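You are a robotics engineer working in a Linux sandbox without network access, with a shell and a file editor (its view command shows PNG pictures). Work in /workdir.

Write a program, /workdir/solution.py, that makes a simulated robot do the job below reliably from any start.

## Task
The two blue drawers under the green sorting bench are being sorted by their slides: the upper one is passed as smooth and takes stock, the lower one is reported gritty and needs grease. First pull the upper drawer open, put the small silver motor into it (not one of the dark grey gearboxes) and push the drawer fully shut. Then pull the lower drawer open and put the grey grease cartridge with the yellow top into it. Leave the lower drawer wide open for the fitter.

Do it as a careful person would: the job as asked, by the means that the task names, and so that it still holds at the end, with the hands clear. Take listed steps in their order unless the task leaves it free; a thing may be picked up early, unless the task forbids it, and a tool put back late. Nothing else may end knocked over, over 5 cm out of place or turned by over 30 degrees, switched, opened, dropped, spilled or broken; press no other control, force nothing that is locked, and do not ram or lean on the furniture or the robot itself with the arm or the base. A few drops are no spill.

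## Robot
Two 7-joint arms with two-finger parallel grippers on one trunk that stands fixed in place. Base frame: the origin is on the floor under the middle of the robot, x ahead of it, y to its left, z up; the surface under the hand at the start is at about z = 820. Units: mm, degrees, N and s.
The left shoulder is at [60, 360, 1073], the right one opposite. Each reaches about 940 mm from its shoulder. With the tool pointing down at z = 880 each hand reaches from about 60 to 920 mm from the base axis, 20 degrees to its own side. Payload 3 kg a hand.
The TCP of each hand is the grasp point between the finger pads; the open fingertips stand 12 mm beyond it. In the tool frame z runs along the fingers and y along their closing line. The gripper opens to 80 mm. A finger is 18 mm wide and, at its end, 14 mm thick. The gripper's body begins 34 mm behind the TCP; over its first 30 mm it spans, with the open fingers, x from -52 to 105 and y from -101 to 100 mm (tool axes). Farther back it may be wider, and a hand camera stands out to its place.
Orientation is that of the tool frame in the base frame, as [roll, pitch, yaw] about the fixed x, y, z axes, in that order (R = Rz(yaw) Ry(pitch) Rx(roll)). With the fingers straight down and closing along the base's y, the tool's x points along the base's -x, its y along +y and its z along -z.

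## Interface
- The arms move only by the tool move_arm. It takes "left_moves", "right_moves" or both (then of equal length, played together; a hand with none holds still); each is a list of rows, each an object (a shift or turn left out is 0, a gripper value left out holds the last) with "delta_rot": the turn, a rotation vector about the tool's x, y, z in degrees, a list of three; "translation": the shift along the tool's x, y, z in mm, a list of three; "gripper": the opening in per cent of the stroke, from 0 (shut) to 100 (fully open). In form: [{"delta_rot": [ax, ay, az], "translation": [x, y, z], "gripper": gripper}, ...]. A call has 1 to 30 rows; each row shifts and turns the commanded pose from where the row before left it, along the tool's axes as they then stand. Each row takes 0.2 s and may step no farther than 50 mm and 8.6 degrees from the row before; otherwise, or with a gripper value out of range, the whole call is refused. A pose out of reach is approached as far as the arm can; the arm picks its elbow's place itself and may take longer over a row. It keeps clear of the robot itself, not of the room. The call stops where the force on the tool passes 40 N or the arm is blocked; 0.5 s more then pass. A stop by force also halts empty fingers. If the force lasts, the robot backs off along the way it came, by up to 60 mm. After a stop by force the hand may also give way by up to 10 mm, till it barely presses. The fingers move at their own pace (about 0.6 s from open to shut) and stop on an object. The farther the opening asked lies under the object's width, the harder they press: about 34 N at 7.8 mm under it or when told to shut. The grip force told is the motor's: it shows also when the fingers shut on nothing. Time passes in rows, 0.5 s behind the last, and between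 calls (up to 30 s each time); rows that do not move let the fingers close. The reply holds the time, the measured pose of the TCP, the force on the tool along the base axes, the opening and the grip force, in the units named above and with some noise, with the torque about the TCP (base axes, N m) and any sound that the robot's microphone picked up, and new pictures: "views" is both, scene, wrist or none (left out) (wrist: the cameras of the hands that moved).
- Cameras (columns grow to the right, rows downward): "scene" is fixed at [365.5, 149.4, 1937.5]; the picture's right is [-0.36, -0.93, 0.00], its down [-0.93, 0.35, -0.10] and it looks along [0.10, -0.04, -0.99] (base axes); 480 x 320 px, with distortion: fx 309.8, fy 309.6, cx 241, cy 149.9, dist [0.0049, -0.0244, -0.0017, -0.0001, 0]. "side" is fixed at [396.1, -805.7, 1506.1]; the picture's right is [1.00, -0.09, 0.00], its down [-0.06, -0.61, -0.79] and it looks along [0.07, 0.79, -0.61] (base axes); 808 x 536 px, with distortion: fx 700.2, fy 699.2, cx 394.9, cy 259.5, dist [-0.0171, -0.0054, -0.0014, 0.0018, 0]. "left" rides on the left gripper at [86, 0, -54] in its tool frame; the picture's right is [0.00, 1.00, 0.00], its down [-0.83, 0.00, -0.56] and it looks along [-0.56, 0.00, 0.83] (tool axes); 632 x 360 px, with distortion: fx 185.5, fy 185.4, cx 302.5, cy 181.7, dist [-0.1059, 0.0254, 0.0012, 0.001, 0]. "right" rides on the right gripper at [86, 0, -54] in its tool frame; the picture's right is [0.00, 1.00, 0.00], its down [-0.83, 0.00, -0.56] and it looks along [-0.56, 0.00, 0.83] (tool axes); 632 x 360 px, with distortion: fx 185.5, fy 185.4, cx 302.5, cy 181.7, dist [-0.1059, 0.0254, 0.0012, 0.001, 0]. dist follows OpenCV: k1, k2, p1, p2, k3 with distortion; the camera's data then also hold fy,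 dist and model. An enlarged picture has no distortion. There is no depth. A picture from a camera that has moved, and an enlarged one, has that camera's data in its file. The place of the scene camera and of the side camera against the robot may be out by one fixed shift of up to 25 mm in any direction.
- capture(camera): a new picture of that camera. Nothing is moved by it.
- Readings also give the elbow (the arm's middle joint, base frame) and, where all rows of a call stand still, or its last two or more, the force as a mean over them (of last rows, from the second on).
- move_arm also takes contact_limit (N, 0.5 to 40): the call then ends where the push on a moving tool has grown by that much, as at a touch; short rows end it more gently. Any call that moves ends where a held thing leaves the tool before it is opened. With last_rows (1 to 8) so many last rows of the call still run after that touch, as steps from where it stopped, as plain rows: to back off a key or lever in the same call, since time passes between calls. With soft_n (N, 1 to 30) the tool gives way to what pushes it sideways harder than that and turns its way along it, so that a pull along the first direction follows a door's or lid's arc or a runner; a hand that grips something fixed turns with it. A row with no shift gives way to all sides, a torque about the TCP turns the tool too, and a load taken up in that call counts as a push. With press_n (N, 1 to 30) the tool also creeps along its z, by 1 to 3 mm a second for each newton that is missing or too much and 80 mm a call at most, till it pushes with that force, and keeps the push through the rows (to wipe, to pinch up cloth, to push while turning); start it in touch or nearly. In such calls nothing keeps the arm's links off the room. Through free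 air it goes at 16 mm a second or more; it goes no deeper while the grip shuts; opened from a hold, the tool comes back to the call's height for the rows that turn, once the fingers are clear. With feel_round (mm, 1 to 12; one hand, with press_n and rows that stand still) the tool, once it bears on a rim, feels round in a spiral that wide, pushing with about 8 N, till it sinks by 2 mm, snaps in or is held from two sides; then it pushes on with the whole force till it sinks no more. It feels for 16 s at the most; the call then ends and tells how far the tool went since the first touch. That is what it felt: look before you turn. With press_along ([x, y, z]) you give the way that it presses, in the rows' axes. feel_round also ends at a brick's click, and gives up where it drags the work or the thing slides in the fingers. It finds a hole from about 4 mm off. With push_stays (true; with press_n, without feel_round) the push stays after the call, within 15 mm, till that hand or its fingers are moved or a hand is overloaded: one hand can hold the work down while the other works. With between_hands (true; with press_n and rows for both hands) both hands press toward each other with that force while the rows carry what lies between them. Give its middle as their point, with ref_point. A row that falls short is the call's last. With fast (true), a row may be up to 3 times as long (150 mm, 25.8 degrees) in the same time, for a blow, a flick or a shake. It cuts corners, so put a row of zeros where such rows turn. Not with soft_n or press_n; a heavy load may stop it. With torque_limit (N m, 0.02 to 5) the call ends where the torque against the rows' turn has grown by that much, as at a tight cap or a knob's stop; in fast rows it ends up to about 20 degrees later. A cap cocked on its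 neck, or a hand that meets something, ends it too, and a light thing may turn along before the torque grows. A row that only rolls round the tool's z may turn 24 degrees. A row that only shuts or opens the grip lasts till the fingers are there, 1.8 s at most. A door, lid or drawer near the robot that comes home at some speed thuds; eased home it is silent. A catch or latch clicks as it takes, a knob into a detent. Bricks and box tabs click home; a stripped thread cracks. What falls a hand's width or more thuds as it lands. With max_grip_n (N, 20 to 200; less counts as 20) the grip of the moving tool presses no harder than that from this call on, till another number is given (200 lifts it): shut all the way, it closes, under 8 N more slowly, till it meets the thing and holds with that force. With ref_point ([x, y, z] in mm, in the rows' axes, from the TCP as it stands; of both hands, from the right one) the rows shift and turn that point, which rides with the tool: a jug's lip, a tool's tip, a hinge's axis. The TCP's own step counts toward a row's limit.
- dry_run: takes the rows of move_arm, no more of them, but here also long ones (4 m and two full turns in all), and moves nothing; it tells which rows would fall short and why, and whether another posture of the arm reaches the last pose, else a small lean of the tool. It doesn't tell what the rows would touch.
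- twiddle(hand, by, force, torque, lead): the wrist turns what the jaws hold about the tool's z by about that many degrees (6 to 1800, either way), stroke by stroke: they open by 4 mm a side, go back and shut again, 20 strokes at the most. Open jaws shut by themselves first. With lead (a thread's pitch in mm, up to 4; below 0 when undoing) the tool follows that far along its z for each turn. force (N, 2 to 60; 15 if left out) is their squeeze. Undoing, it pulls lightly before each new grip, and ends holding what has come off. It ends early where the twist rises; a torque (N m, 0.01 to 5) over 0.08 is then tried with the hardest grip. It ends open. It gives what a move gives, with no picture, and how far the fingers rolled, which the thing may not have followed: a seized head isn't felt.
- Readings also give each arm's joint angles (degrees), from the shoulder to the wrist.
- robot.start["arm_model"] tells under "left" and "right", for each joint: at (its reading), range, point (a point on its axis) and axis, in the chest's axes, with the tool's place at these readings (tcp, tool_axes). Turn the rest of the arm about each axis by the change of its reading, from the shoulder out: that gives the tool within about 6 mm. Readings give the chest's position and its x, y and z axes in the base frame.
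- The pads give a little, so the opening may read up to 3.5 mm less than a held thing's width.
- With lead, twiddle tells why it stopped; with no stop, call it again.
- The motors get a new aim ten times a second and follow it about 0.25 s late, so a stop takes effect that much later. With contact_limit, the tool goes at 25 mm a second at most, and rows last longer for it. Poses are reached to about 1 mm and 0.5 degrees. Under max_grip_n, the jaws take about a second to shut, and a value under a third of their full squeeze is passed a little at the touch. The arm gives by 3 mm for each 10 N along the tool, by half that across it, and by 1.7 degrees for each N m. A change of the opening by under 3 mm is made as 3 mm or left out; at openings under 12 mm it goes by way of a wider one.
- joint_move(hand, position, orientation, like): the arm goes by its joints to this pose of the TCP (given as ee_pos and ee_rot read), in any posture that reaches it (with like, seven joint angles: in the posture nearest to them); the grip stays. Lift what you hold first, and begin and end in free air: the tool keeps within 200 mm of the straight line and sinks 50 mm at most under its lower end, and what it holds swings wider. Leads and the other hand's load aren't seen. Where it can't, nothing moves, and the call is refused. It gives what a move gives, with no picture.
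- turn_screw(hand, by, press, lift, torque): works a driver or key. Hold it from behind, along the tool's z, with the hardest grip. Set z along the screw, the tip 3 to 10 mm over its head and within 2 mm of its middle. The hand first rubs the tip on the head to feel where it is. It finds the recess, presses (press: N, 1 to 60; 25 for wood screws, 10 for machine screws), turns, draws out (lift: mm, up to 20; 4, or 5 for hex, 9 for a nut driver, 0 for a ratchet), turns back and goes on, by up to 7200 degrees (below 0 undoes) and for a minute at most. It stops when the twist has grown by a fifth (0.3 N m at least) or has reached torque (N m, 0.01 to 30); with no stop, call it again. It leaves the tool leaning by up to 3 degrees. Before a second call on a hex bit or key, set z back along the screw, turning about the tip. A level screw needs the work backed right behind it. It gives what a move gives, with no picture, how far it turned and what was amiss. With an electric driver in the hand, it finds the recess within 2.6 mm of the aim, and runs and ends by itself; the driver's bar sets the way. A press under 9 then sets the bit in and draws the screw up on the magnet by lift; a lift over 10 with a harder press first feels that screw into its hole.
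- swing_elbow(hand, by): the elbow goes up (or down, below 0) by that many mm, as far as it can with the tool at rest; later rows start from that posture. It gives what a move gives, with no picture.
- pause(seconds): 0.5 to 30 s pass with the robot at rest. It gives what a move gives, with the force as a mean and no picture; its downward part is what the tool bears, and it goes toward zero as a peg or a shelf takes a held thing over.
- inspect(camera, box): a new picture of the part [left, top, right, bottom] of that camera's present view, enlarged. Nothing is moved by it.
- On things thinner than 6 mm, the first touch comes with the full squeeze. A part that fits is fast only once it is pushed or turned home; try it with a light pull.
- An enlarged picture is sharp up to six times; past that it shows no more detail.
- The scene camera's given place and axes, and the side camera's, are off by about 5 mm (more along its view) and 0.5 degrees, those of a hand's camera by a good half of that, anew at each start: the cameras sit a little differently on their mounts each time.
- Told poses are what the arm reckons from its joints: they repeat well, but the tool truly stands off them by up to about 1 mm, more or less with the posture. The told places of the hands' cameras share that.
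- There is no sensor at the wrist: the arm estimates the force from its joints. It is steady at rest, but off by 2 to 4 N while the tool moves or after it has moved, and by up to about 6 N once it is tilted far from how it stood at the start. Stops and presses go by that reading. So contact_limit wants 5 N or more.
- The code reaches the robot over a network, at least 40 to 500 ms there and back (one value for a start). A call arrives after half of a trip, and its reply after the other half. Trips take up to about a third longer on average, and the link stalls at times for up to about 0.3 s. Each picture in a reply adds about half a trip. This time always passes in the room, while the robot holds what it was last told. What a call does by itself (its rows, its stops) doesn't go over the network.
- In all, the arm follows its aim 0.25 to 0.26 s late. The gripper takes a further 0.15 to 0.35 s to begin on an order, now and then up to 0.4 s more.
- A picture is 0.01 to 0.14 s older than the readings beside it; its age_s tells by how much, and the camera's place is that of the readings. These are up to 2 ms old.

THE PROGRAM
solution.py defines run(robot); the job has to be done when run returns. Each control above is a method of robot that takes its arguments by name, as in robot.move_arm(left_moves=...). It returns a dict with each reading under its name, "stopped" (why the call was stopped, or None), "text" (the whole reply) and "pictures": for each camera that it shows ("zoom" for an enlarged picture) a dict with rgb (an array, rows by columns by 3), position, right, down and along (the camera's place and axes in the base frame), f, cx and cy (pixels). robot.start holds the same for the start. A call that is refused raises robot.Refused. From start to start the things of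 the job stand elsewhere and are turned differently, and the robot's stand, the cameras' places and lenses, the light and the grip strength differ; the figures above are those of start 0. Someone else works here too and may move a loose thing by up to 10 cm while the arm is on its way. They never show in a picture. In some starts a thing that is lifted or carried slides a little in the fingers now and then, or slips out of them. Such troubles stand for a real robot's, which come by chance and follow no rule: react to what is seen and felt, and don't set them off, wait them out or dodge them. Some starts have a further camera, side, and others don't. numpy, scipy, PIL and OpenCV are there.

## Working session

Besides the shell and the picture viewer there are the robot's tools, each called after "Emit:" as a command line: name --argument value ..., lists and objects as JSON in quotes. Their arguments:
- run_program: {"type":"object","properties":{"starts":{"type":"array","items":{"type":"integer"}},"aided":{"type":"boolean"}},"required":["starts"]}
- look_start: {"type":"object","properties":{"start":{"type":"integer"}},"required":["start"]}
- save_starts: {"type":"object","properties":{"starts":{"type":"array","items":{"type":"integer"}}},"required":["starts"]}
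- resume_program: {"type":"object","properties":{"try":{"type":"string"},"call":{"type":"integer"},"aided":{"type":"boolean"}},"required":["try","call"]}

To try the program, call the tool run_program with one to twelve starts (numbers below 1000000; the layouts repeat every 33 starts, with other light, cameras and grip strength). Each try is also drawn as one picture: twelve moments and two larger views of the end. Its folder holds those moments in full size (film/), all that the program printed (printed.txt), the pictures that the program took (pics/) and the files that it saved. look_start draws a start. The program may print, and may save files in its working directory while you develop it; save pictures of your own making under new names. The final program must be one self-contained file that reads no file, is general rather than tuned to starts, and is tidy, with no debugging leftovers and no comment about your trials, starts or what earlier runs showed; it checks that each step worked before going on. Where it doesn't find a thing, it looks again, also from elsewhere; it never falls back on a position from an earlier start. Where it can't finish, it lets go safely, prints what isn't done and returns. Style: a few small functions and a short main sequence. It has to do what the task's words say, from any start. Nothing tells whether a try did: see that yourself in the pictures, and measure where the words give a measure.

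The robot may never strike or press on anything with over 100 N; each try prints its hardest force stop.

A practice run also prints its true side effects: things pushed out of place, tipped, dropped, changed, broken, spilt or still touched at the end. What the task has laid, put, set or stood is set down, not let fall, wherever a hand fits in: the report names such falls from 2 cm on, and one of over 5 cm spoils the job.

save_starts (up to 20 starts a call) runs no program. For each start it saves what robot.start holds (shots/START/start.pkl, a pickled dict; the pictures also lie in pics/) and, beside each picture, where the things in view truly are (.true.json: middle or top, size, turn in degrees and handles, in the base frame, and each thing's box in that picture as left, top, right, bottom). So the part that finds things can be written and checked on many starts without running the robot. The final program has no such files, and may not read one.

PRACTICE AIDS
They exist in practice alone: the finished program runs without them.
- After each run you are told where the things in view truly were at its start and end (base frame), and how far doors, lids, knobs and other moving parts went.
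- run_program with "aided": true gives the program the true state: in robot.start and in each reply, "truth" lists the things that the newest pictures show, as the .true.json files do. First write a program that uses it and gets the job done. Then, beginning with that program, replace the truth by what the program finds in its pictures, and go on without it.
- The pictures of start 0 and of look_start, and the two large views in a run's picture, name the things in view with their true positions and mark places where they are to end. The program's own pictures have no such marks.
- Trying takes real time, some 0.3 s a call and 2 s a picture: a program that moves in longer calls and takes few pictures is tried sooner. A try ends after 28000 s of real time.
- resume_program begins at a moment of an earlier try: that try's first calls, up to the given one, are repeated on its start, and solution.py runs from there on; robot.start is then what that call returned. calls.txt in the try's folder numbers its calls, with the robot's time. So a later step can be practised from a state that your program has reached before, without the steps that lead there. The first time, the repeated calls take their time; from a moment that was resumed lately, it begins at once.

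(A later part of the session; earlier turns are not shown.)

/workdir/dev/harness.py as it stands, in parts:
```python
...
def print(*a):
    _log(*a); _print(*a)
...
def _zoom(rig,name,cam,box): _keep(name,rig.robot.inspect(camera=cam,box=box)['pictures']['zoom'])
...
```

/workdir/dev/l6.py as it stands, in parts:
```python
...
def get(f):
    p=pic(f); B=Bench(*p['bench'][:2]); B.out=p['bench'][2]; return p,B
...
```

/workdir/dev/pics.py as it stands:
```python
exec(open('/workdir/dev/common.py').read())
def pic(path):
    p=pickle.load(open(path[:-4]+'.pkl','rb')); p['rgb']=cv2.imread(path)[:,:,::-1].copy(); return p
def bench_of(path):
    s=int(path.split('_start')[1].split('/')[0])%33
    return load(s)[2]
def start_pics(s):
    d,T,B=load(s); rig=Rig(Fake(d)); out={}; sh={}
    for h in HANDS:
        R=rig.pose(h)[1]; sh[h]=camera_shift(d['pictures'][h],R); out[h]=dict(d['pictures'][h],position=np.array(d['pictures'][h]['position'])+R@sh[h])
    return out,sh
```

```bash
cd /workdir && cp solution.py dev/solution_v3.py && rm -rf dev/src_v3 && cp -r src dev/src_v3 && md5sum solution.py && cat dev/w1.py | head -40
```

```text
d8567eba653688fad9d841d01256bc94  solution.py
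exec(open('/workdir/dev/pics.py').read())
for s in map(int,sys.argv[2:]):
    B=load(s%33)[2]; o=[]
    for f in sorted(glob.glob(f'runs/{sys.argv[1]}_start{s}/pics/*_zoom.json')):
        p=json.load(open(f)); P=B.from_base(np.array(p['position'])); a=np.array(p['along'])@B.axes
        p={k:np.array(v) for k,v in p.items()}; ray=(p['along']+p['right']*(320-p['cx'])/p['f']+p['down']*(180-p['cy'])/p['f'])@B.axes
        if p['f']>600 and a[2]<-0.5:
            X=P+unit(ray)*330
            if X[2]>450 and p['f']<1000: o.append(X.round().astype(int).tolist())
    print(s,*[str(x).replace(' ','') for x in o])
```

Emit:
run_program --starts '[92,93,94,95,96,97,98,99,100,101,102,103]'

```text
start 92: the program ran to its end; ended at 309 s after 141 calls; force stops 0; side effects: none; picture: runs/020_start92/film.png
truly, at the start (base frame, mm): sorting bench upper drawer middle [822.0, 369.0, 680.0], slid to 0.0 (shut 0.0, open 416.0); pinion motor middle [809.0, 309.0, 841.0], turned -4.0 degrees; sorting bench second drawer middle [822.0, 369.0, 547.0], slid to 0.0 (shut 0.0, open 416.0); grease cartridge middle [695.0, 415.0, 865.0], turned -176.0 degrees; brass pulley middle [508.0, 636.0, 831.0], turned 58.0 degrees; brass pulley middle [420.0, 660.0, 831.0], turned -112.0 degrees; brass pulley middle [480.0, 661.0, 831.0], turned -39.0 degrees; parts bin middle [495.0, 679.0, 855.0], turned -45.0 degrees; brass pulley middle [539.0, 667.0, 831.0], turned -90.0 degrees; brass pulley middle [449.0, 691.0, 831.0], turned -66.0 degrees; brass pulley middle [512.0, 696.0, 831.0], turned -172.0 degrees; brass pulley middle [570.0, 696.0, 831.0], turned 97.0 degrees; brass pulley middle [482.0, 721.0, 831.0], turned 134.0 degrees
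truly, at the end (base frame, mm): sorting bench upper drawer middle [822.0, 369.0, 680.0], slid to -0.0 (shut 0.0, open 416.0); pinion motor middle [794.0, 343.0, 665.0], turned -27.0 degrees; sorting bench upper drawer floor top [877.0, 424.0, 647.0], turned -45.0 degrees; sorting bench second drawer middle [536.0, 83.0, 547.0], slid to 404.4 (shut 0.0, open 416.0); grease cartridge middle [529.0, 81.0, 559.0], turned 149.0 degrees; sorting bench second drawer floor top [591.0, 138.0, 514.0], turned -45.0 degrees
truly, parts that move: sorting bench upper drawer slides from 0 (shut) to 416 (open) mm: 0 at the start, 0 to 333 on the way, -0 at the end; sorting bench second drawer slides from 0 (shut) to 416 (open) mm: 0 at the start, 0 to 404.4 on the way, 404.4 at the end

start 93: the program ran to its end; ended at 239 s after 122 calls; force stops 0; side effects: none; picture: runs/020_start93/film.png
truly, at the start (base frame, mm): sorting bench upper drawer middle [751.0, 227.0, 680.0], slid to 0.0 (shut 0.0, open 416.0); pinion motor middle [712.0, 143.0, 841.0], turned -91.0 degrees; sorting bench second drawer middle [751.0, 227.0, 547.0], slid to 0.0 (shut 0.0, open 416.0); grease cartridge middle [565.0, 305.0, 865.0], turned -38.0 degrees; brass pulley middle [437.0, 495.0, 831.0], turned 58.0 degrees; brass pulley middle [377.0, 493.0, 831.0], turned 52.0 degrees; brass pulley middle [409.0, 520.0, 831.0], turned -39.0 degrees; parts bin middle [424.0, 537.0, 855.0], turned -45.0 degrees; parts tray middle [795.0, 88.0, 828.0], turned -45.0 degrees; brass pulley middle [441.0, 554.0, 831.0], turned -172.0 degrees; brass pulley middle [349.0, 518.0, 831.0], turned -112.0 degrees; brass pulley middle [473.0, 584.0, 831.0], turned 153.0 degrees;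 brass pulley middle [378.0, 550.0, 831.0], turned -66.0 degrees; brass pulley middle [411.0, 580.0, 831.0], turned 134.0 degrees; brass pulley middle [442.0, 614.0, 831.0], turned -69.0 degrees
truly, at the end (base frame, mm): sorting bench upper drawer middle [751.0, 227.0, 680.0], slid to -0.0 (shut 0.0, open 416.0); pinion motor middle [719.0, 202.0, 665.0], turned -115.0 degrees; sorting bench second drawer middle [465.0, -58.0, 547.0], slid to 403.7 (shut 0.0, open 416.0); grease cartridge middle [457.0, -60.0, 559.0], turned -78.0 degrees; sorting bench second drawer floor top [521.0, -3.0, 514.0], turned -45.0 degrees
truly, parts that move: sorting bench upper drawer slides from 0 (shut) to 416 (open) mm: 0 at the start, 0 to 334.1 on the way, -0 at the end; sorting bench second drawer slides from 0 (shut) to 416 (open) mm: 0 at the start, 0 to 403.7 on the way, 403.7 at the end

start 94: the program ran to its end; ended at 315 s after 179 calls; force stops 0; side effects: none; picture: runs/020_start94/film.png
truly, at the start (base frame, mm): sorting bench upper drawer middle [857.0, 334.0, 680.0], slid to 0.0 (shut 0.0, open 416.0); pinion motor middle [963.0, 263.0, 841.0], turned 44.0 degrees; sorting bench second drawer middle [857.0, 334.0, 547.0], slid to 0.0 (shut 0.0, open 416.0); grease cartridge middle [819.0, 525.0, 865.0], turned 141.0 degrees; brass pulley middle [510.0, 569.0, 831.0], turned 138.0 degrees; brass pulley middle [543.0, 601.0, 831.0], turned 58.0 degrees; brass pulley middle [483.0, 599.0, 831.0], turned 52.0 degrees; parts bin middle [530.0, 643.0, 855.0], turned -45.0 degrees; brass pulley middle [515.0, 626.0, 831.0], turned -39.0 degrees; brass pulley middle [455.0, 624.0, 831.0], turned -112.0 degrees; brass pulley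 middle [574.0, 632.0, 831.0], turned -90.0 degrees; brass pulley middle [484.0, 656.0, 831.0], turned -66.0 degrees; brass pulley middle [547.0, 660.0, 831.0], turned -172.0 degrees; brass pulley middle [605.0, 661.0, 831.0], turned 97.0 degrees; brass pulley middle [517.0, 686.0, 831.0], turned 134.0 degrees; brass pulley middle [579.0, 690.0, 831.0], turned 153.0 degrees
truly, at the end (base frame, mm): sorting bench upper drawer middle [857.0, 334.0, 680.0], slid to 0.0 (shut 0.0, open 416.0); pinion motor middle [833.0, 305.0, 665.0], turned 12.0 degrees; sorting bench second drawer middle [571.0, 47.0, 547.0], slid to 404.8 (shut 0.0, open 416.0); grease cartridge middle [567.0, 45.0, 559.0], turned 97.0 degrees; sorting bench second drawer floor top [626.0, 103.0, 514.0], turned -45.0 degrees
truly, parts that move: sorting bench upper drawer slides from 0 (shut) to 416 (open) mm: 0 at the start, 0 to 334.5 on the way, 0 at the end; sorting bench second drawer slides from 0 (shut) to 416 (open) mm: 0 at the start, 0 to 404.8 on the way, 404.8 at the end

start 95: the program ran to its end; ended at 265 s after 138 calls; force stops 0; side effects: none; picture: runs/020_start95/film.png
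truly, at the start (base frame, mm): sorting bench upper drawer middle [786.0, 334.0, 680.0], slid to 0.0 (shut 0.0, open 416.0); pinion motor middle [865.0, 156.0, 841.0], turned 151.0 degrees; sorting bench second drawer middle [786.0, 334.0, 547.0], slid to 0.0 (shut 0.0, open 416.0); grease cartridge middle [538.0, 421.0, 865.0], turned 153.0 degrees; brass pulley middle [473.0, 601.0, 831.0], turned 58.0 degrees; brass pulley middle [445.0, 626.0, 831.0], turned -39.0 degrees; parts bin middle [460.0, 643.0, 855.0], turned -45.0 degrees; brass pulley middle [504.0, 632.0, 831.0], turned -90.0 degrees; parts tray middle [846.0, 209.0, 828.0], turned -45.0 degrees; brass pulley middle [414.0, 656.0, 831.0], turned -66.0 degrees; brass pulley middle [476.0, 660.0, 831.0], turned -172.0 degrees
truly, at the end (base frame, mm): sorting bench upper drawer middle [786.0, 334.0, 680.0], slid to 0.0 (shut 0.0, open 416.0); pinion motor middle [757.0, 305.0, 665.0], turned 133.0 degrees; sorting bench second drawer middle [500.0, 47.0, 547.0], slid to 405.2 (shut 0.0, open 416.0); grease cartridge middle [495.0, 44.0, 559.0], turned 110.0 degrees; sorting bench second drawer floor top [555.0, 102.0, 514.0], turned -45.0 degrees
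truly, parts that move: sorting bench upper drawer slides from 0 (shut) to 416 (open) mm: 0 at the start, 0 to 333 on the way, 0 at the end; sorting bench second drawer slides from 0 (shut) to 416 (open) mm: 0 at the start, 0 to 405.2 on the way, 405.2 at the end

start 96: the program ran to its end; ended at 267 s after 152 calls; force stops 0; side effects: none; picture: runs/020_start96/film.png
truly, at the start (base frame, mm): sorting bench upper drawer middle [786.0, 121.0, 680.0], slid to 0.0 (shut 0.0, open 416.0); pinion motor middle [801.0, 174.0, 841.0], turned -137.0 degrees; sorting bench second drawer middle [786.0, 121.0, 547.0], slid to 0.0 (shut 0.0, open 416.0); grease cartridge middle [600.0, 40.0, 865.0], turned -32.0 degrees; parts tray middle [816.0, 117.0, 828.0], turned -45.0 degrees; parts bin middle [460.0, 431.0, 855.0], turned -45.0 degrees; brass pulley middle [413.0, 387.0, 831.0], turned 52.0 degrees; brass pulley middle [445.0, 414.0, 831.0], turned -39.0 degrees; brass pulley middle [476.0, 448.0, 831.0], turned -172.0 degrees; brass pulley middle [508.0, 478.0, 831.0], turned 153.0 degrees; brass pulley middle [384.0, 412.0, 831.0], turned -112.0 degrees; brass pulley middle [414.0, 444.0, 831.0], turned -66.0 degrees; brass pulley middle [446.0, 474.0, 831.0], turned 134.0 degrees
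truly, at the end (base frame, mm): sorting bench upper drawer middle [786.0, 121.0, 680.0], slid to -0.0 (shut 0.0, open 416.0); pinion motor middle [799.0, 53.0, 665.0], turned -179.0 degrees; sorting bench second drawer middle [500.0, -164.0, 547.0], slid to 404.1 (shut 0.0, open 416.0); grease cartridge middle [500.0, -171.0, 559.0], turned -50.0 degrees; sorting bench second drawer floor top [556.0, -109.0, 514.0], turned -45.0 degrees
truly, parts that move: sorting bench upper drawer slides from 0 (shut) to 416 (open) mm: 0 at the start, 0 to 334.3 on the way, -0 at the end; sorting bench second drawer slides from 0 (shut) to 416 (open) mm: 0 at the start, 0 to 404.1 on the way, 404.1 at the end

start 97: the program ran to its end; ended at 277 s after 144 calls; force stops 0; side effects: none; picture: runs/020_start97/film.png
truly, at the start (base frame, mm): sorting bench upper drawer middle [786.0, 404.0, 680.0], slid to 0.0 (shut 0.0, open 416.0); pinion motor middle [889.0, 200.0, 841.0], turned 91.0 degrees; sorting bench second drawer middle [786.0, 404.0, 547.0], slid to 0.0 (shut 0.0, open 416.0); grease cartridge middle [587.0, 358.0, 865.0], turned 84.0 degrees; brass pulley middle [473.0, 672.0, 831.0], turned 58.0 degrees; brass pulley middle [384.0, 695.0, 831.0], turned -112.0 degrees; brass pulley middle [445.0, 697.0, 831.0], turned -39.0 degrees; parts bin middle [460.0, 714.0, 855.0], turned -45.0 degrees; brass pulley middle [504.0, 702.0, 831.0], turned -90.0 degrees; brass pulley middle [414.0, 727.0, 831.0], turned -66.0 degrees; brass pulley middle [476.0, 731.0, 831.0], turned -172.0 degrees
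truly, at the end (base frame, mm): sorting bench upper drawer middle [786.0, 404.0, 680.0], slid to 0.0 (shut 0.0, open 416.0); pinion motor middle [759.0, 371.0, 665.0], turned 77.0 degrees; sorting bench second drawer middle [501.0, 119.0, 547.0], slid to 402.9 (shut 0.0, open 416.0); grease cartridge middle [497.0, 112.0, 559.0], turned 54.0 degrees; sorting bench second drawer floor top [557.0, 175.0, 514.0], turned -45.0 degrees
truly, parts that move: sorting bench upper drawer slides from 0 (shut) to 416 (open) mm: 0 at the start, 0 to 335.7 on the way, 0 at the end; sorting bench second drawer slides from 0 (shut) to 416 (open) mm: 0 at the start, 0 to 402.9 on the way, 402.9 at the end

start 98: the program ran to its end; ended at 274 s after 161 calls; force stops 0; side effects: none; picture: runs/020_start98/film.png
truly, at the start (base frame, mm): sorting bench upper drawer middle [716.0, 263.0, 680.0], slid to 0.0 (shut 0.0, open 416.0); pinion motor middle [909.0, 197.0, 841.0], turned -96.0 degrees; sorting bench second drawer middle [716.0, 263.0, 547.0], slid to 0.0 (shut 0.0, open 416.0); grease cartridge middle [743.0, 421.0, 865.0], turned 33.0 degrees; brass pulley middle [369.0, 498.0, 831.0], turned 138.0 degrees; brass pulley middle [402.0, 530.0, 831.0], turned 58.0 degrees; brass pulley middle [433.0, 561.0, 831.0], turned -90.0 degrees; parts bin middle [389.0, 573.0, 855.0], turned -45.0 degrees; brass pulley middle [374.0, 555.0, 831.0], turned -39.0 degrees; brass pulley middle [342.0, 528.0, 831.0], turned 52.0 degrees; brass pulley middle [405.0, 589.0, 831.0], turned -172.0 degrees; brass pulley middle [437.0, 619.0, 831.0], turned 153.0 degrees; brass pulley middle [314.0, 554.0, 831.0], turned -112.0 degrees; brass pulley middle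 [343.0, 585.0, 831.0], turned -66.0 degrees; brass pulley middle [376.0, 615.0, 831.0], turned 134.0 degrees; brass pulley middle [407.0, 649.0, 831.0], turned -69.0 degrees
truly, at the end (base frame, mm): sorting bench upper drawer middle [716.0, 263.0, 680.0], slid to -0.0 (shut 0.0, open 416.0); pinion motor middle [697.0, 231.0, 659.0], turned 48.0 degrees; sorting bench second drawer middle [430.0, -23.0, 547.0], slid to 404.1 (shut 0.0, open 416.0); grease cartridge middle [429.0, -27.0, 559.0], turned -19.0 degrees; sorting bench second drawer floor top [485.0, 32.0, 514.0], turned -45.0 degrees
truly, parts that move: sorting bench upper drawer slides from 0 (shut) to 416 (open) mm: 0 at the start, 0 to 335.1 on the way, -0 at the end; sorting bench second drawer slides from 0 (shut) to 416 (open) mm: 0 at the start, 0 to 404.1 on the way, 404.1 at the end

start 99: the program ran to its end; ended at 391 s after 185 calls; force stops 0; side effects: none; picture: runs/020_start99/film.png
truly, at the start (base frame, mm): sorting bench upper drawer middle [842.0, 130.0, 680.0], slid to 0.0 (shut 0.0, open 416.0); pinion motor middle [879.0, -159.0, 841.0], turned 176.0 degrees; sorting bench second drawer middle [842.0, 130.0, 547.0], slid to 0.0 (shut 0.0, open 416.0); grease cartridge middle [838.0, 154.0, 865.0], turned -98.0 degrees; parts tray middle [860.0, -76.0, 828.0], turned -90.0 degrees
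truly, at the end (base frame, mm): sorting bench upper drawer middle [842.0, 130.0, 680.0], slid to -0.0 (shut 0.0, open 416.0); pinion motor middle [798.0, 127.0, 665.0], turned -147.0 degrees; sorting bench second drawer middle [436.0, 130.0, 547.0], slid to 406.4 (shut 0.0, open 416.0); grease cartridge middle [427.0, 127.0, 559.0], turned -115.0 degrees; sorting bench second drawer floor top [514.0, 130.0, 514.0], turned -90.0 degrees
truly, parts that move: sorting bench upper drawer slides from 0 (shut) to 416 (open) mm: 0 at the start, 0 to 335.1 on the way, -0 at the end; sorting bench second drawer slides from 0 (shut) to 416 (open) mm: 0 at the start, 0 to 406.4 on the way, 406.4 at the end

start 100: the program ran to its end; ended at 269 s after 130 calls; force stops 0; side effects: none; picture: runs/020_start100/film.png
truly, at the start (base frame, mm): sorting bench upper drawer middle [786.0, 263.0, 680.0], slid to 0.0 (shut 0.0, open 416.0); pinion motor middle [866.0, 31.0, 841.0], turned -149.0 degrees; sorting bench second drawer middle [786.0, 263.0, 547.0], slid to 0.0 (shut 0.0, open 416.0); grease cartridge middle [697.0, 425.0, 865.0], turned -3.0 degrees; parts tray middle [853.0, 145.0, 828.0], turned -45.0 degrees
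truly, at the end (base frame, mm): sorting bench upper drawer middle [786.0, 263.0, 680.0], slid to -0.0 (shut 0.0, open 416.0); pinion motor middle [754.0, 236.0, 665.0], turned -174.0 degrees; sorting bench second drawer middle [501.0, -22.0, 547.0], slid to 403.3 (shut 0.0, open 416.0); grease cartridge middle [495.0, -26.0, 559.0], turned -50.0 degrees; sorting bench second drawer floor top [556.0, 33.0, 514.0], turned -45.0 degrees
truly, parts that move: sorting bench upper drawer slides from 0 (shut) to 416 (open) mm: 0 at the start, 0 to 336.5 on the way, -0 at the end; sorting bench second drawer slides from 0 (shut) to 416 (open) mm: 0 at the start, 0 to 403.3 on the way, 403.3 at the end

start 101: the program ran to its end; ended at 399 s after 197 calls; force stops 0; side effects: none; picture: runs/020_start101/film.png
truly, at the start (base frame, mm): sorting bench upper drawer middle [842.0, 30.0, 680.0], slid to 0.0 (shut 0.0, open 416.0); pinion motor middle [730.0, -191.0, 841.0], turned 166.0 degrees; sorting bench second drawer middle [842.0, 30.0, 547.0], slid to 0.0 (shut 0.0, open 416.0); grease cartridge middle [885.0, 113.0, 865.0], turned 33.0 degrees; brass pulley middle [765.0, 482.0, 831.0], turned 7.0 degrees; brass pulley middle [763.0, 520.0, 831.0], turned -157.0 degrees; brass pulley middle [807.0, 478.0, 831.0], turned -84.0 degrees; parts bin middle [830.0, 480.0, 855.0], turned -90.0 degrees; brass pulley middle [806.0, 521.0, 831.0], turned -111.0 degrees; brass pulley middle [854.0, 480.0, 831.0], turned 143.0 degrees; brass pulley middle [851.0, 520.0, 831.0], turned 89.0 degrees; brass pulley middle [897.0, 479.0, 831.0], turned 108.0 degrees
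truly, at the end (base frame, mm): sorting bench upper drawer middle [842.0, 30.0, 680.0], slid to 0.0 (shut 0.0, open 416.0); pinion motor middle [796.0, 22.0, 665.0], turned -165.0 degrees; sorting bench second drawer middle [438.0, 30.0, 547.0], slid to 403.5 (shut 0.0, open 416.0); grease cartridge middle [428.0, 24.0, 559.0], turned 9.0 degrees; sorting bench second drawer floor top [517.0, 30.0, 514.0], turned -90.0 degrees
truly, parts that move: sorting bench upper drawer slides from 0 (shut) to 416 (open) mm: 0 at the start, 0 to 332.4 on the way, 0 at the end; sorting bench second drawer slides from 0 (shut) to 416 (open) mm: 0 at the start, 0 to 403.5 on the way, 403.5 at the end

start 102: the program ran to its end; ended at 251 s after 122 calls; force stops 0; side effects: none; picture: runs/020_start102/film.png
truly, at the start (base frame, mm): sorting bench upper drawer middle [786.0, 122.0, 680.0], slid to 0.0 (shut 0.0, open 416.0); pinion motor middle [889.0, 79.0, 841.0], turned -57.0 degrees; sorting bench second drawer middle [786.0, 122.0, 547.0], slid to 0.0 (shut 0.0, open 416.0); grease cartridge middle [682.0, 288.0, 865.0], turned 95.0 degrees; brass pulley middle [439.0, 356.0, 831.0], turned 138.0 degrees; brass pulley middle [473.0, 389.0, 831.0], turned 58.0 degrees; brass pulley middle [504.0, 420.0, 831.0], turned -90.0 degrees; parts bin middle [460.0, 431.0, 855.0], turned -45.0 degrees; brass pulley middle [535.0, 449.0, 831.0], turned 97.0 degrees; brass pulley middle [445.0, 414.0, 831.0], turned -39.0 degrees; brass pulley middle [412.0, 387.0, 831.0], turned 52.0 degrees; brass pulley middle [476.0, 448.0, 831.0], turned -172.0 degrees; brass pulley middle [508.0, 478.0, 831.0], turned 153.0 degrees; brass pulley middle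 [384.0, 412.0, 831.0], turned -112.0 degrees; parts tray middle [837.0, 96.0, 828.0], turned -45.0 degrees; brass pulley middle [414.0, 444.0, 831.0], turned -66.0 degrees
truly, at the end (base frame, mm): sorting bench upper drawer middle [786.0, 122.0, 680.0], slid to -0.0 (shut 0.0, open 416.0); pinion motor middle [759.0, 93.0, 665.0], turned -86.0 degrees; sorting bench second drawer middle [500.0, -165.0, 547.0], slid to 404.7 (shut 0.0, open 416.0); grease cartridge middle [501.0, -169.0, 559.0], turned 52.0 degrees; sorting bench second drawer floor top [555.0, -109.0, 514.0], turned -45.0 degrees
truly, parts that move: sorting bench upper drawer slides from 0 (shut) to 416 (open) mm: 0 at the start, 0 to 333.7 on the way, -0 at the end; sorting bench second drawer slides from 0 (shut) to 416 (open) mm: 0 at the start, 0 to 404.7 on the way, 404.7 at the end

start 103: the program ran to its end; ended at 242 s after 126 calls; force stops 0; side effects: none; picture: runs/020_start103/film.png
truly, at the start (base frame, mm): sorting bench upper drawer middle [716.0, 192.0, 680.0], slid to 0.0 (shut 0.0, open 416.0); pinion motor middle [883.0, 106.0, 841.0], turned 141.0 degrees; sorting bench second drawer middle [716.0, 192.0, 547.0], slid to 0.0 (shut 0.0, open 416.0); grease cartridge middle [714.0, 232.0, 865.0], turned -134.0 degrees; parts tray middle [870.0, 163.0, 828.0], turned -45.0 degrees
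truly, at the end (base frame, mm): sorting bench upper drawer middle [716.0, 192.0, 680.0], slid to -0.0 (shut 0.0, open 416.0); pinion motor middle [683.0, 167.0, 665.0], turned 111.0 degrees; sorting bench second drawer middle [428.0, -95.0, 547.0], slid to 406.7 (shut 0.0, open 416.0); grease cartridge middle [423.0, -98.0, 559.0], turned -175.0 degrees; sorting bench second drawer floor top [483.0, -40.0, 514.0], turned -45.0 degrees
truly, parts that move: sorting bench upper drawer slides from 0 (shut) to 416 (open) mm: 0 at the start, 0 to 335.6 on the way, -0 at the end; sorting bench second drawer slides from 0 (shut) to 416 (open) mm: 0 at the start, 0 to 406.7 on the way, 406.7 at the end
```

```bash
cd /workdir && for s in 92 93 94 95 96 97 98 99 100 101 102 103; do echo "== $s: $(cat runs/020_start$s/printed.txt | head -3)"; done; head -c 1500 runs/020_start98/calls.txt; echo; for s in 92 93 94 95 96 97 98 99 100 101 102 103; do echo -n "$s inspect: "; grep -c inspect runs/020_start$s/calls.txt; done
```

```text
== 92: 
== 93: 
== 94: 
== 95: 
== 96: 
== 97: 
== 98: 
== 99: 
== 100: 
== 101: 
== 102: 
== 103: 
1 2.3 s joint_move
2 4.0 s joint_move
3 5.7 s joint_move
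4 5.7 s capture
5 5.8 s inspect
6 9.2 s joint_move
7 10.8 s joint_move
8 10.8 s capture
9 10.9 s inspect
10 14.6 s joint_move
11 16.4 s joint_move
12 18.3 s joint_move
13 18.4 s capture
14 18.5 s inspect
15 21.4 s joint_move
16 21.5 s capture
17 21.6 s inspect
18 23.4 s joint_move
19 24.7 s joint_move
20 24.7 s capture
21 24.9 s inspect
22 30.4 s joint_move
23 31.9 s joint_move
24 34.4 s joint_move
25 36.0 s joint_move
26 37.5 s joint_move
27 38.5 s joint_move
28 40.8 s move_arm
29 41.5 s move_arm
30 44.5 s move_arm
31 46.6 s move_arm
32 53.2 s move_arm
33 55.0 s move_arm
34 56.3 s move_arm
35 58.0 s joint_move
36 59.7 s joint_move
37 62.1 s joint_move
38 64.1 s joint_move
39 65.9 s joint_move
40 65.9 s capture
41 66.0 s inspect
42 68.2 s joint_move
43 70.0 s joint_move
44 71.7 s joint_move
45 73.4 s joint_move
46 75.2 s joint_move
47 76.9 s joint_move
48 77.0 s capture
49 77.0 s inspect
50 80.1 s joint_move
51 81.3 s move_arm
52 82.0 s move_arm
53 82.1 s capture
54 82.2 s inspect
55 84.3 s move_arm
56 86.3 s move_arm
57 87.9 s move_arm
58 94.8 s move_arm
59 97.2 s move_arm
60 98.2 s move_arm
61 100.1 s move_arm
62 101.5 s move_arm
63 102.4 s move_arm
64 104.3 s joint_move
65 105.8 s joint_move
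66 107.5 s joint_move
67 109.1 s joint_move
68 110.8 s joint_move
69 112.9 s joint_move
70 113.0 s capture
71 113.0 s inspect
72 115.2 s joint_move
73 115.2 s capture
74 115.4 s inspect
75 118.5 s joint_move
76 120.1 s joint_move
92 inspect: 12
93 inspect: 12
94 inspect: 16
95 inspect: 12
96 inspect: 15
97 inspect: 12
98 inspect: 17
99 inspect: 14
100 inspect: 13
101 inspect: 12
102 inspect: 12
103 inspect: 12
```

View /workdir/runs/020_start98/film.png

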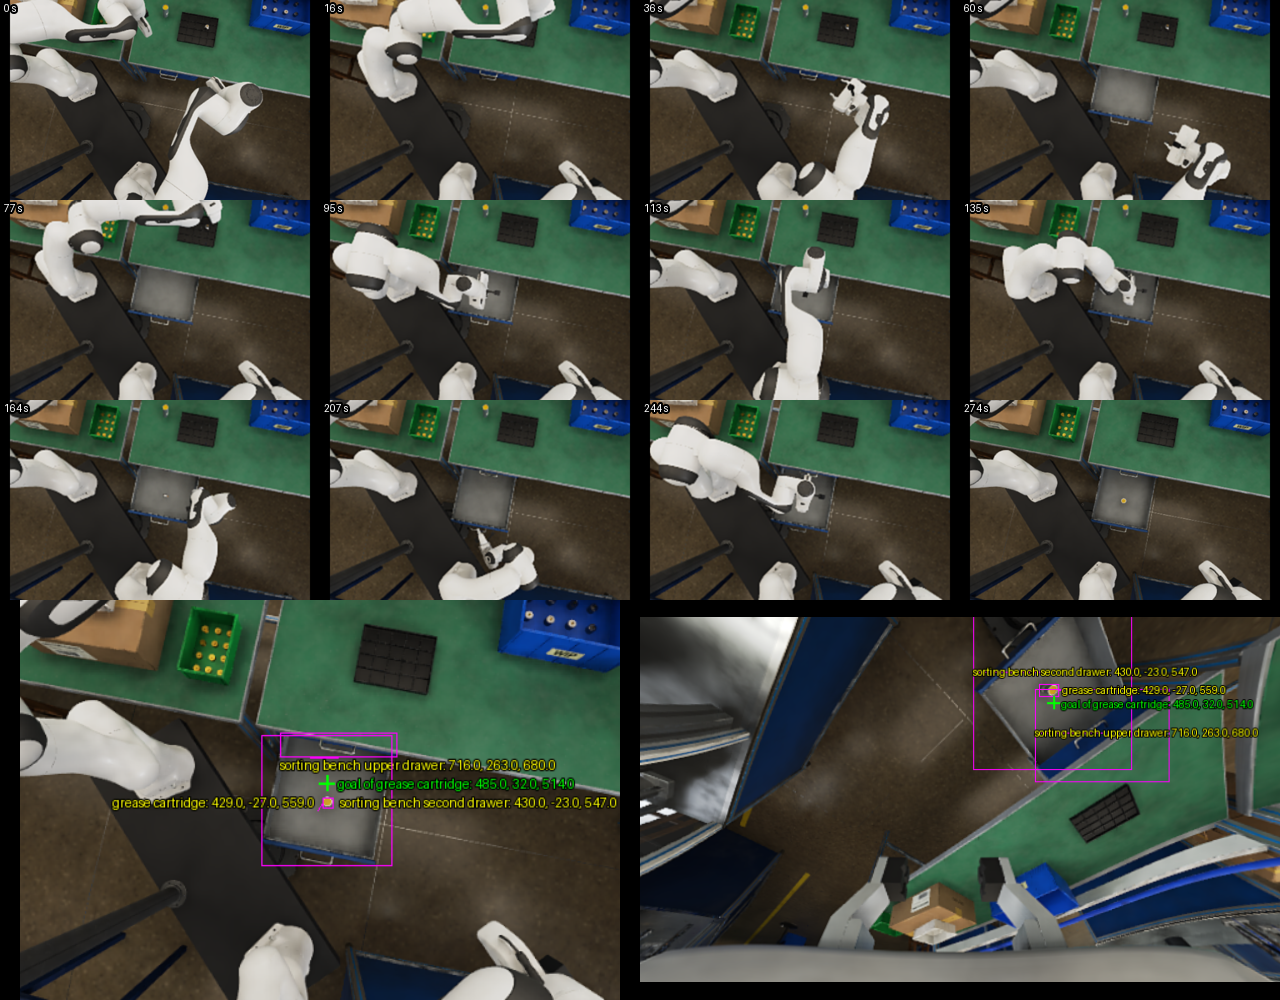

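```bash
cd /workdir && cat > dev/pat.py <<'E'
import sys,re,itertools
for s in sys.argv[2:]:
    c=[l.split()[-1] for l in open(f'runs/{sys.argv[1]}_start{s}/calls.txt') if l.strip()]
    m={'joint_move':'','move_arm':'m','capture':'','inspect':'I'}
    seq=[(k,len(list(g))) for k,g in itertools.groupby(c)]
    print(s,' '.join(('m%d'%n if k=='move_arm' else 'I') for k,n in seq if k in('move_arm','inspect')))
E
python3 dev/pat.py 020 92 93 94 95 96 97 98 99 100 101 102 103; ls runs/020_start98/pics | grep zoom.png | tr '\n' ' '
```

```text
92 I I m7 I I m2 I m8 I I m8 m7 m7 I I m2 I m9 I I
93 I I m7 I I m2 I m8 I I m8 m7 I I m2 I m9 I I
94 I I I m7 I I m2 I m9 I I m8 m7 m7 I I m2 I m9 I I m2 I m8 I I
95 I I m7 I I m2 I m9 I I m8 m7 m7 I I m2 I m9 I I
96 I I m7 I I m2 I m9 I I m8 m7 I I m2 I m8 I I m2 I m8 I I
97 I I m7 I I m2 I m9 I I m8 m7 m7 I I m2 I m9 I I
98 I I I I I m7 I I m2 I m9 I I m10 I I m8 m7 I I m2 I m9 I I
99 I I m7 m7 m7 I I I I m2 I m9 I I m7 m7 m8 m7 m7 I I m2 I m9 I I
100 I I I m7 I I m2 I m9 I I m8 m7 I I m2 I m9 I I
101 I I m7 m7 m7 I I m2 I m9 I I m7 m7 m8 m7 m7 I I m2 I m9 I I
102 I I m7 I I m2 I m9 I I m8 m7 I I m2 I m9 I I
103 I I m7 I I m2 I m9 I I m8 m7 I I m2 I m9 I I
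006_zoom.png 011_zoom.png 017_zoom.png 021_zoom.png 025_zoom.png 052_zoom.png 062_zoom.png 068_zoom.png 090_zoom.png 093_zoom.png 121_zoom.png 124_zoom.png 158_zoom.png 161_zoom.png 169_zoom.png 189_zoom.png 192_zoom.png 
```

```bash
cd /workdir && cat > dev/sheet.py <<'E'
import sys,glob
from PIL import Image, ImageDraw
rows=[]
for spec in sys.argv[2:]:
    d,idx=spec.split(':')
    fs=sorted(glob.glob(f'runs/{d}/pics/*_zoom.png'))
    ims=[]
    for i in map(int,idx.split(',')):
        im=Image.open(fs[i]).convert('RGB').resize((320,182)); ImageDraw.Draw(im).text((3,3),d+' '+fs[i].split('/')[-1],fill=(255,255,0)); ims.append(im)
    rows.append(ims)
W=max(map(len,rows))
S=Image.new('RGB',(320*W,182*len(rows)))
for r,ims in enumerate(rows):
    for c,im in enumerate(ims): S.paste(im,(320*c,182*r))
S.save(sys.argv[1])
E
python3 dev/sheet.py dev/sheet_a.png 020_start94:10,11,12,13 020_start96:9,10,11,12 020_start98:7,8,9,11
```

```text
(no output)
```

View /workdir/dev/sheet_a.png

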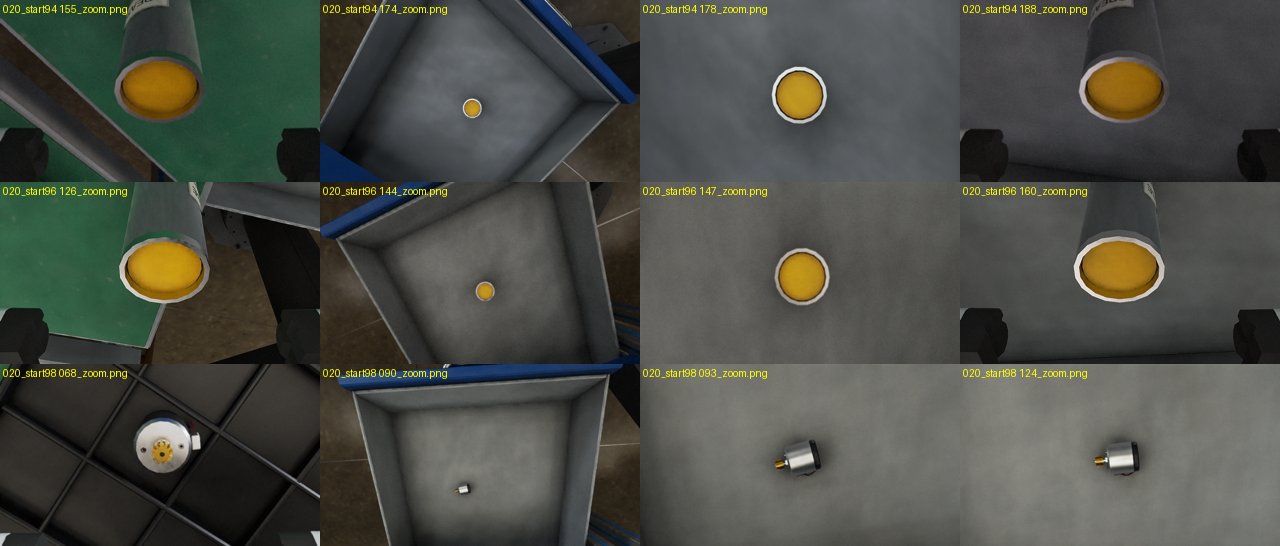

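```bash
cd /workdir && for s in 94 96 98 93; do echo "== $s"; python3 - <<E
L=[l.split() for l in open('runs/020_start$s/calls.txt')]
import itertools
out=[]
prev=0
for n,t,_,k in L:
    t=float(t)
    if k in('move_arm','inspect'): out.append(f"{n}{'I' if k=='inspect' else ''}:{t-prev:.1f}")
    prev=t
print(' '.join(out))
E
done
```

```text
== 94
7I:0.1 11I:0.1 15I:0.1 24:1.6 25:0.7 26:3.1 27:2.1 28:6.6 29:1.8 30:1.4 39I:0.1 43I:0.1 47:1.2 48:0.7 50I:0.1 51:2.3 52:2.4 53:1.7 54:6.7 55:1.8 56:3.3 57:1.3 58:1.4 59:1.0 64I:0.1 67I:0.1 74:0.9 75:0.8 76:2.9 77:2.2 78:6.5 79:4.3 80:1.4 81:1.4 89:2.3 90:0.8 91:2.9 92:2.2 93:6.6 94:1.9 95:1.4 104:1.0 105:0.8 106:2.9 107:2.4 108:3.5 109:1.8 110:1.5 119I:0.1 122I:0.1 125:1.3 126:0.8 128I:0.1 129:2.2 130:2.0 131:1.5 132:6.6 133:3.0 134:1.0 135:1.6 136:1.3 137:1.0 145I:0.1 148I:0.1 155:1.4 156:0.7 158I:0.1 159:2.2 160:1.9 161:2.1 162:1.8 163:3.1 164:1.4 165:1.3 166:1.0 174I:0.1 177I:0.1
== 96
7I:0.0 11I:0.1 18:1.6 19:0.9 20:2.9 21:2.4 22:6.5 23:2.2 24:1.4 32I:0.1 35I:0.1 38:1.3 39:0.8 41I:0.0 42:2.2 43:2.8 44:1.9 45:6.6 46:1.6 47:3.6 48:1.5 49:1.4 50:1.0 58I:0.0 61I:0.1 65:1.0 66:0.8 67:2.9 68:2.2 69:6.5 70:4.3 71:1.4 72:1.3 75:1.0 76:0.7 77:3.0 78:2.1 79:6.6 80:1.6 81:1.4 88I:0.1 91I:0.0 98:1.4 99:0.8 101I:0.1 102:2.2 103:2.0 104:1.6 105:6.6 106:1.0 107:1.5 108:1.4 109:1.0 117I:0.1 120I:0.1 128:1.1 129:0.8 131I:0.1 132:2.2 133:2.0 134:1.5 135:1.8 136:3.2 137:1.4 138:1.3 139:1.0 147I:0.1 150I:0.0
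== 98
5I:0.1 9I:0.1 14I:0.1 17I:0.1 21I:0.2 28:2.3 29:0.7 30:3.0 31:2.1 32:6.6 33:1.8 34:1.3 41I:0.1 49I:0.0 51:1.2 52:0.7 54I:0.1 55:2.1 56:2.0 57:1.6 58:6.9 59:2.4 60:1.0 61:1.9 62:1.4 63:0.9 71I:0.0 74I:0.2 81:1.4 82:0.7 83:2.2 84:1.9 85:1.8 86:2.1 87:2.9 88:1.4 89:1.3 90:1.0 97I:0.1 100I:0.1 104:1.0 105:0.8 106:3.0 107:2.3 108:6.6 109:5.0 110:1.3 111:1.4 114:1.0 115:0.7 116:2.9 117:2.2 118:6.5 119:2.0 120:1.4 128I:0.1 131I:0.2 135:1.3 136:0.8 138I:0.1 139:2.2 140:2.0 141:1.5 142:6.6 143:4.1 144:3.4 145:1.4 146:1.3 147:1.0 156I:0.1 159I:0.1
== 93
5I:0.3 9I:0.3 15:1.5 16:1.0 17:3.1 18:2.3 19:6.7 20:2.3 21:1.5 28I:0.3 31I:0.3 38:1.3 39:0.9 41I:0.3 42:2.4 43:2.1 44:2.0 45:6.5 46:3.4 47:1.5 48:1.5 49:1.1 57I:0.3 60I:0.4 65:1.2 66:0.9 67:3.0 68:2.7 69:6.7 70:4.7 71:1.5 72:1.6 75:1.1 76:0.9 77:3.1 78:2.4 79:6.6 80:2.0 81:1.5 88I:0.3 91I:0.4 97:1.5 98:0.9 100I:0.4 101:2.4 102:2.1 103:1.6 104:6.7 105:3.0 106:3.2 107:1.5 108:1.5 109:1.1 117I:0.3 120I:0.4
```

```bash
cd /workdir && cat > solution.py <<'E'
def run(robot):
    for k, v in robot.start.items():
        if any(w in k for w in ("ee_pos", "width", "ft_force", "stopped", "gripper_force", "sound")):
            print(k, v)
    print(robot.start.get("text", "")[:300])
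E
```

```text
(no output)
```

Emit:
resume_program --try "020_start94" --call 134

```text
start 94: the program ran to its end; ended at 251 s after 0 calls; force stops 0; side effects: none; picture: runs/021_start94/film.png
truly, at the start (base frame, mm): sorting bench upper drawer middle [857.0, 334.0, 680.0], slid to 0.0 (shut 0.0, open 416.0); pinion motor middle [963.0, 263.0, 841.0], turned 44.0 degrees; sorting bench second drawer middle [857.0, 334.0, 547.0], slid to 0.0 (shut 0.0, open 416.0); grease cartridge middle [819.0, 525.0, 865.0], turned 141.0 degrees; brass pulley middle [510.0, 569.0, 831.0], turned 138.0 degrees; brass pulley middle [543.0, 601.0, 831.0], turned 58.0 degrees; brass pulley middle [483.0, 599.0, 831.0], turned 52.0 degrees; parts bin middle [530.0, 643.0, 855.0], turned -45.0 degrees; brass pulley middle [515.0, 626.0, 831.0], turned -39.0 degrees; brass pulley middle [455.0, 624.0, 831.0], turned -112.0 degrees; brass pulley middle [574.0, 632.0, 831.0], turned -90.0 degrees; brass pulley middle [484.0, 656.0, 831.0], turned -66.0 degrees; brass pulley middle [547.0, 660.0, 831.0], turned -172.0 degrees; brass pulley middle [605.0, 661.0, 831.0], turned 97.0 degrees; brass pulley middle [517.0, 686.0, 831.0], turned 134.0 degrees; brass pulley middle [579.0, 690.0, 831.0], turned 153.0 degrees
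truly, at the end (base frame, mm): sorting bench upper drawer middle [857.0, 334.0, 680.0], slid to 0.0 (shut 0.0, open 416.0); pinion motor middle [833.0, 305.0, 665.0], turned 12.0 degrees; sorting bench second drawer middle [571.0, 47.0, 547.0], slid to 404.8 (shut 0.0, open 416.0); grease cartridge middle [567.0, 46.0, 559.0], turned 97.0 degrees; sorting bench second drawer floor top [626.0, 103.0, 514.0], turned -45.0 degrees
truly, parts that move: sorting bench upper drawer slides from 0 (shut) to 416 (open) mm: 0 at the start, 0 to 334.5 on the way, 0 at the end; sorting bench second drawer slides from 0 (shut) to 416 (open) mm: 0 at the start, 0 to 404.8 on the way, 404.8 at the end
stopped None
left_ee_pos [566.4, 44.8, 736.3]
left_ft_force [1.6, 2.8, -1.2]
left_width 0.0
left_gripper_force 18.0
right_ee_pos [491.7, -435.8, 1326.8]
right_ft_force [-1.5, -1.3, -0.5]
right_width 40.0
right_gripper_force 0.0
time: 250.5
left_ee_pos: [566.4, 44.8, 736.3]
left_ee_rot: [179.8, 0.0, -31.9]
left_ft_force: [1.6, 2.8, -1.2]
left_mean force: [1.62, 2.55, -1.2]
left_wrist_torque: [-0.33, 0.22, 0.07]
left_width: 0.0
left_gripper_force: 18.0
left_joint angles: [15.7, 42.9, 14.9, 112.7, -22.1, 27.2, -165.2]
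left_el
```

Emit:
resume_program --try "020_start96" --call 106

```text
start 96: the program ran to its end; ended at 199 s after 0 calls; force stops 0; side effects: none; picture: runs/022_start96/film.png
truly, at the start (base frame, mm): sorting bench upper drawer middle [786.0, 121.0, 680.0], slid to 0.0 (shut 0.0, open 416.0); pinion motor middle [801.0, 174.0, 841.0], turned -137.0 degrees; sorting bench second drawer middle [786.0, 121.0, 547.0], slid to 0.0 (shut 0.0, open 416.0); grease cartridge middle [600.0, 40.0, 865.0], turned -32.0 degrees; parts tray middle [816.0, 117.0, 828.0], turned -45.0 degrees; parts bin middle [460.0, 431.0, 855.0], turned -45.0 degrees; brass pulley middle [413.0, 387.0, 831.0], turned 52.0 degrees; brass pulley middle [445.0, 414.0, 831.0], turned -39.0 degrees; brass pulley middle [476.0, 448.0, 831.0], turned -172.0 degrees; brass pulley middle [508.0, 478.0, 831.0], turned 153.0 degrees; brass pulley middle [384.0, 412.0, 831.0], turned -112.0 degrees; brass pulley middle [414.0, 444.0, 831.0], turned -66.0 degrees; brass pulley middle [446.0, 474.0, 831.0], turned 134.0 degrees
truly, at the end (base frame, mm): sorting bench upper drawer middle [786.0, 121.0, 680.0], slid to -0.0 (shut 0.0, open 416.0); pinion motor middle [799.0, 53.0, 665.0], turned -179.0 degrees; sorting bench second drawer middle [500.0, -164.0, 547.0], slid to 404.1 (shut 0.0, open 416.0); grease cartridge middle [501.0, -170.0, 559.0], turned -50.0 degrees; sorting bench second drawer floor top [556.0, -109.0, 514.0], turned -45.0 degrees
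truly, parts that move: sorting bench upper drawer slides from 0 (shut) to 416 (open) mm: 0 at the start, 0 to 334.3 on the way, -0 at the end; sorting bench second drawer slides from 0 (shut) to 416 (open) mm: 0 at the start, 0 to 404.1 on the way, 404.1 at the end
stopped None
left_ee_pos [500.5, -169.2, 641.3]
left_ft_force [0.0, 0.8, -0.9]
left_width 0.0
left_gripper_force 17.3
right_ee_pos [490.9, -436.1, 1327.0]
right_ft_force [0.2, 2.5, 0.0]
right_width 39.9
right_gripper_force 0.1
time: 198.8
left_ee_pos: [500.5, -169.2, 641.3]
left_ee_rot: [-180.0, -0.1, -50.2]
left_ft_force: [0.0, 0.8, -0.9]
left_mean force: [0.01, 0.86, -0.86]
left_wrist_torque: [0.02, -0.11, 0.03]
left_width: 0.0
left_gripper_force: 17.3
left_joint angles: [35.6, 68.3, 17.0, 79.9, -27.8, 35.8, -165.1]
lef
```

Emit:
resume_program --try "020_start98" --call 59

```text
start 98: the program ran to its end; ended at 97 s after 0 calls; force stops 0; side effects: none; picture: runs/023_start98/film.png
truly, at the start (base frame, mm): sorting bench upper drawer middle [716.0, 263.0, 680.0], slid to 0.0 (shut 0.0, open 416.0); pinion motor middle [909.0, 197.0, 841.0], turned -96.0 degrees; sorting bench second drawer middle [716.0, 263.0, 547.0], slid to 0.0 (shut 0.0, open 416.0); grease cartridge middle [743.0, 421.0, 865.0], turned 33.0 degrees; brass pulley middle [369.0, 498.0, 831.0], turned 138.0 degrees; brass pulley middle [402.0, 530.0, 831.0], turned 58.0 degrees; brass pulley middle [433.0, 561.0, 831.0], turned -90.0 degrees; parts bin middle [389.0, 573.0, 855.0], turned -45.0 degrees; brass pulley middle [374.0, 555.0, 831.0], turned -39.0 degrees; brass pulley middle [342.0, 528.0, 831.0], turned 52.0 degrees; brass pulley middle [405.0, 589.0, 831.0], turned -172.0 degrees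; brass pulley middle [437.0, 619.0, 831.0], turned 153.0 degrees; brass pulley middle [314.0, 554.0, 831.0], turned -112.0 degrees; brass pulley middle [343.0, 585.0, 831.0], turned -66.0 degrees; brass pulley middle [376.0, 615.0, 831.0], turned 134.0 degrees; brass pulley middle [407.0, 649.0, 831.0], turned -69.0 degrees
truly, at the end (base frame, mm): sorting bench upper drawer middle [479.0, 26.0, 680.0], slid to 335.1 (shut 0.0, open 416.0); pinion motor middle [501.0, -34.0, 661.0], turned 54.0 degrees; sorting bench upper drawer floor top [534.0, 81.0, 647.0], turned -45.0 degrees; sorting bench second drawer middle [716.0, 263.0, 547.0], slid to 0.0 (shut 0.0, open 416.0); grease cartridge middle [743.0, 421.0, 865.0], turned 33.0 degrees
truly, parts that move: sorting bench upper drawer slides from 0 (shut) to 416 (open) mm: 0 at the start, 0 to 335.1 on the way, 335.1 at the end; sorting bench second drawer slides from 0 (shut) to 416 (open) mm: 0 at the start, 0 to 0 on the way, 0 at the end
stopped stopped in row 10 (left hand): the held thing left the tool; the commanded pose is now the measured one
left_ee_pos [456.5, -4.9, 716.9]
left_ft_force [0.6, -1.4, 0.6]
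left_width 0.0
left_gripper_force 18.1
right_ee_pos [490.9, -436.0, 1326.2]
right_ft_force [-1.8, 0.7, 0.5]
right_width 40.0
right_gripper_force 0.0
stopped in row 10 (left hand) the held thing left the tool; the commanded pose is now the measured one
time: 97.2
left_ee_pos: [456.5, -4.9, 716.9]
left_ee_rot: [179.8, -22.3, -42.3]
left_ft_force: [0.6, -1.4, 0.6]
left_wrist_torque: [0.21, -0.09, 0.02]
left_width: 0.0
left_gripper_force: 18.1
left_joint angles: [45.5, 42.1, -5.0, 134.2, -11.0, -18.8, -168.8]
left_elbow: [255.9, 171.2, 1253.2]
right_
```

```bash
cd /workdir && cp dev/solution_v3.py solution.py && md5sum solution.py && for d in $(ls -d runs/02[1-9]*); do echo == $d; cat $d/printed.txt; done
```

```text
d8567eba653688fad9d841d01256bc94  solution.py
== runs/021_start94
stopped None
left_ee_pos [566.4, 44.8, 736.3]
left_ft_force [1.6, 2.8, -1.2]
left_width 0.0
left_gripper_force 18.0
right_ee_pos [491.7, -435.8, 1326.8]
right_ft_force [-1.5, -1.3, -0.5]
right_width 40.0
right_gripper_force 0.0
time: 250.5
left_ee_pos: [566.4, 44.8, 736.3]
left_ee_rot: [179.8, 0.0, -31.9]
left_ft_force: [1.6, 2.8, -1.2]
left_mean force: [1.62, 2.55, -1.2]
left_wrist_torque: [-0.33, 0.22, 0.07]
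left_width: 0.0
left_gripper_force: 18.0
left_joint angles: [15.7, 42.9, 14.9, 112.7, -22.1, 27.2, -165.2]
left_el
== runs/022_start96
stopped None
left_ee_pos [500.5, -169.2, 641.3]
left_ft_force [0.0, 0.8, -0.9]
left_width 0.0
left_gripper_force 17.3
right_ee_pos [490.9, -436.1, 1327.0]
right_ft_force [0.2, 2.5, 0.0]
right_width 39.9
right_gripper_force 0.1
time: 198.8
left_ee_pos: [500.5, -169.2, 641.3]
left_ee_rot: [-180.0, -0.1, -50.2]
left_ft_force: [0.0, 0.8, -0.9]
left_mean force: [0.01, 0.86, -0.86]
left_wrist_torque: [0.02, -0.11, 0.03]
left_width: 0.0
left_gripper_force: 17.3
left_joint angles: [35.6, 68.3, 17.0, 79.9, -27.8, 35.8, -165.1]
lef
== runs/023_start98
stopped stopped in row 10 (left hand): the held thing left the tool; the commanded pose is now the measured one
left_ee_pos [456.5, -4.9, 716.9]
left_ft_force [0.6, -1.4, 0.6]
left_width 0.0
left_gripper_force 18.1
right_ee_pos [490.9, -436.0, 1326.2]
right_ft_force [-1.8, 0.7, 0.5]
right_width 40.0
right_gripper_force 0.0
stopped in row 10 (left hand) the held thing left the tool; the commanded pose is now the measured one
time: 97.2
left_ee_pos: [456.5, -4.9, 716.9]
left_ee_rot: [179.8, -22.3, -42.3]
left_ft_force: [0.6, -1.4, 0.6]
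left_wrist_torque: [0.21, -0.09, 0.02]
left_width: 0.0
left_gripper_force: 18.1
left_joint angles: [45.5, 42.1, -5.0, 134.2, -11.0, -18.8, -168.8]
left_elbow: [255.9, 171.2, 1253.2]
right_
```

```bash
cd /workdir && md5sum solution.py dev/solution_v3.py && cat src/*.py | md5sum && python3 -c "import ast;ast.parse(open('solution.py').read());print('ok')"
```

```text
d8567eba653688fad9d841d01256bc94  solution.py
d8567eba653688fad9d841d01256bc94  dev/solution_v3.py
d8567eba653688fad9d841d01256bc94  -
ok
```

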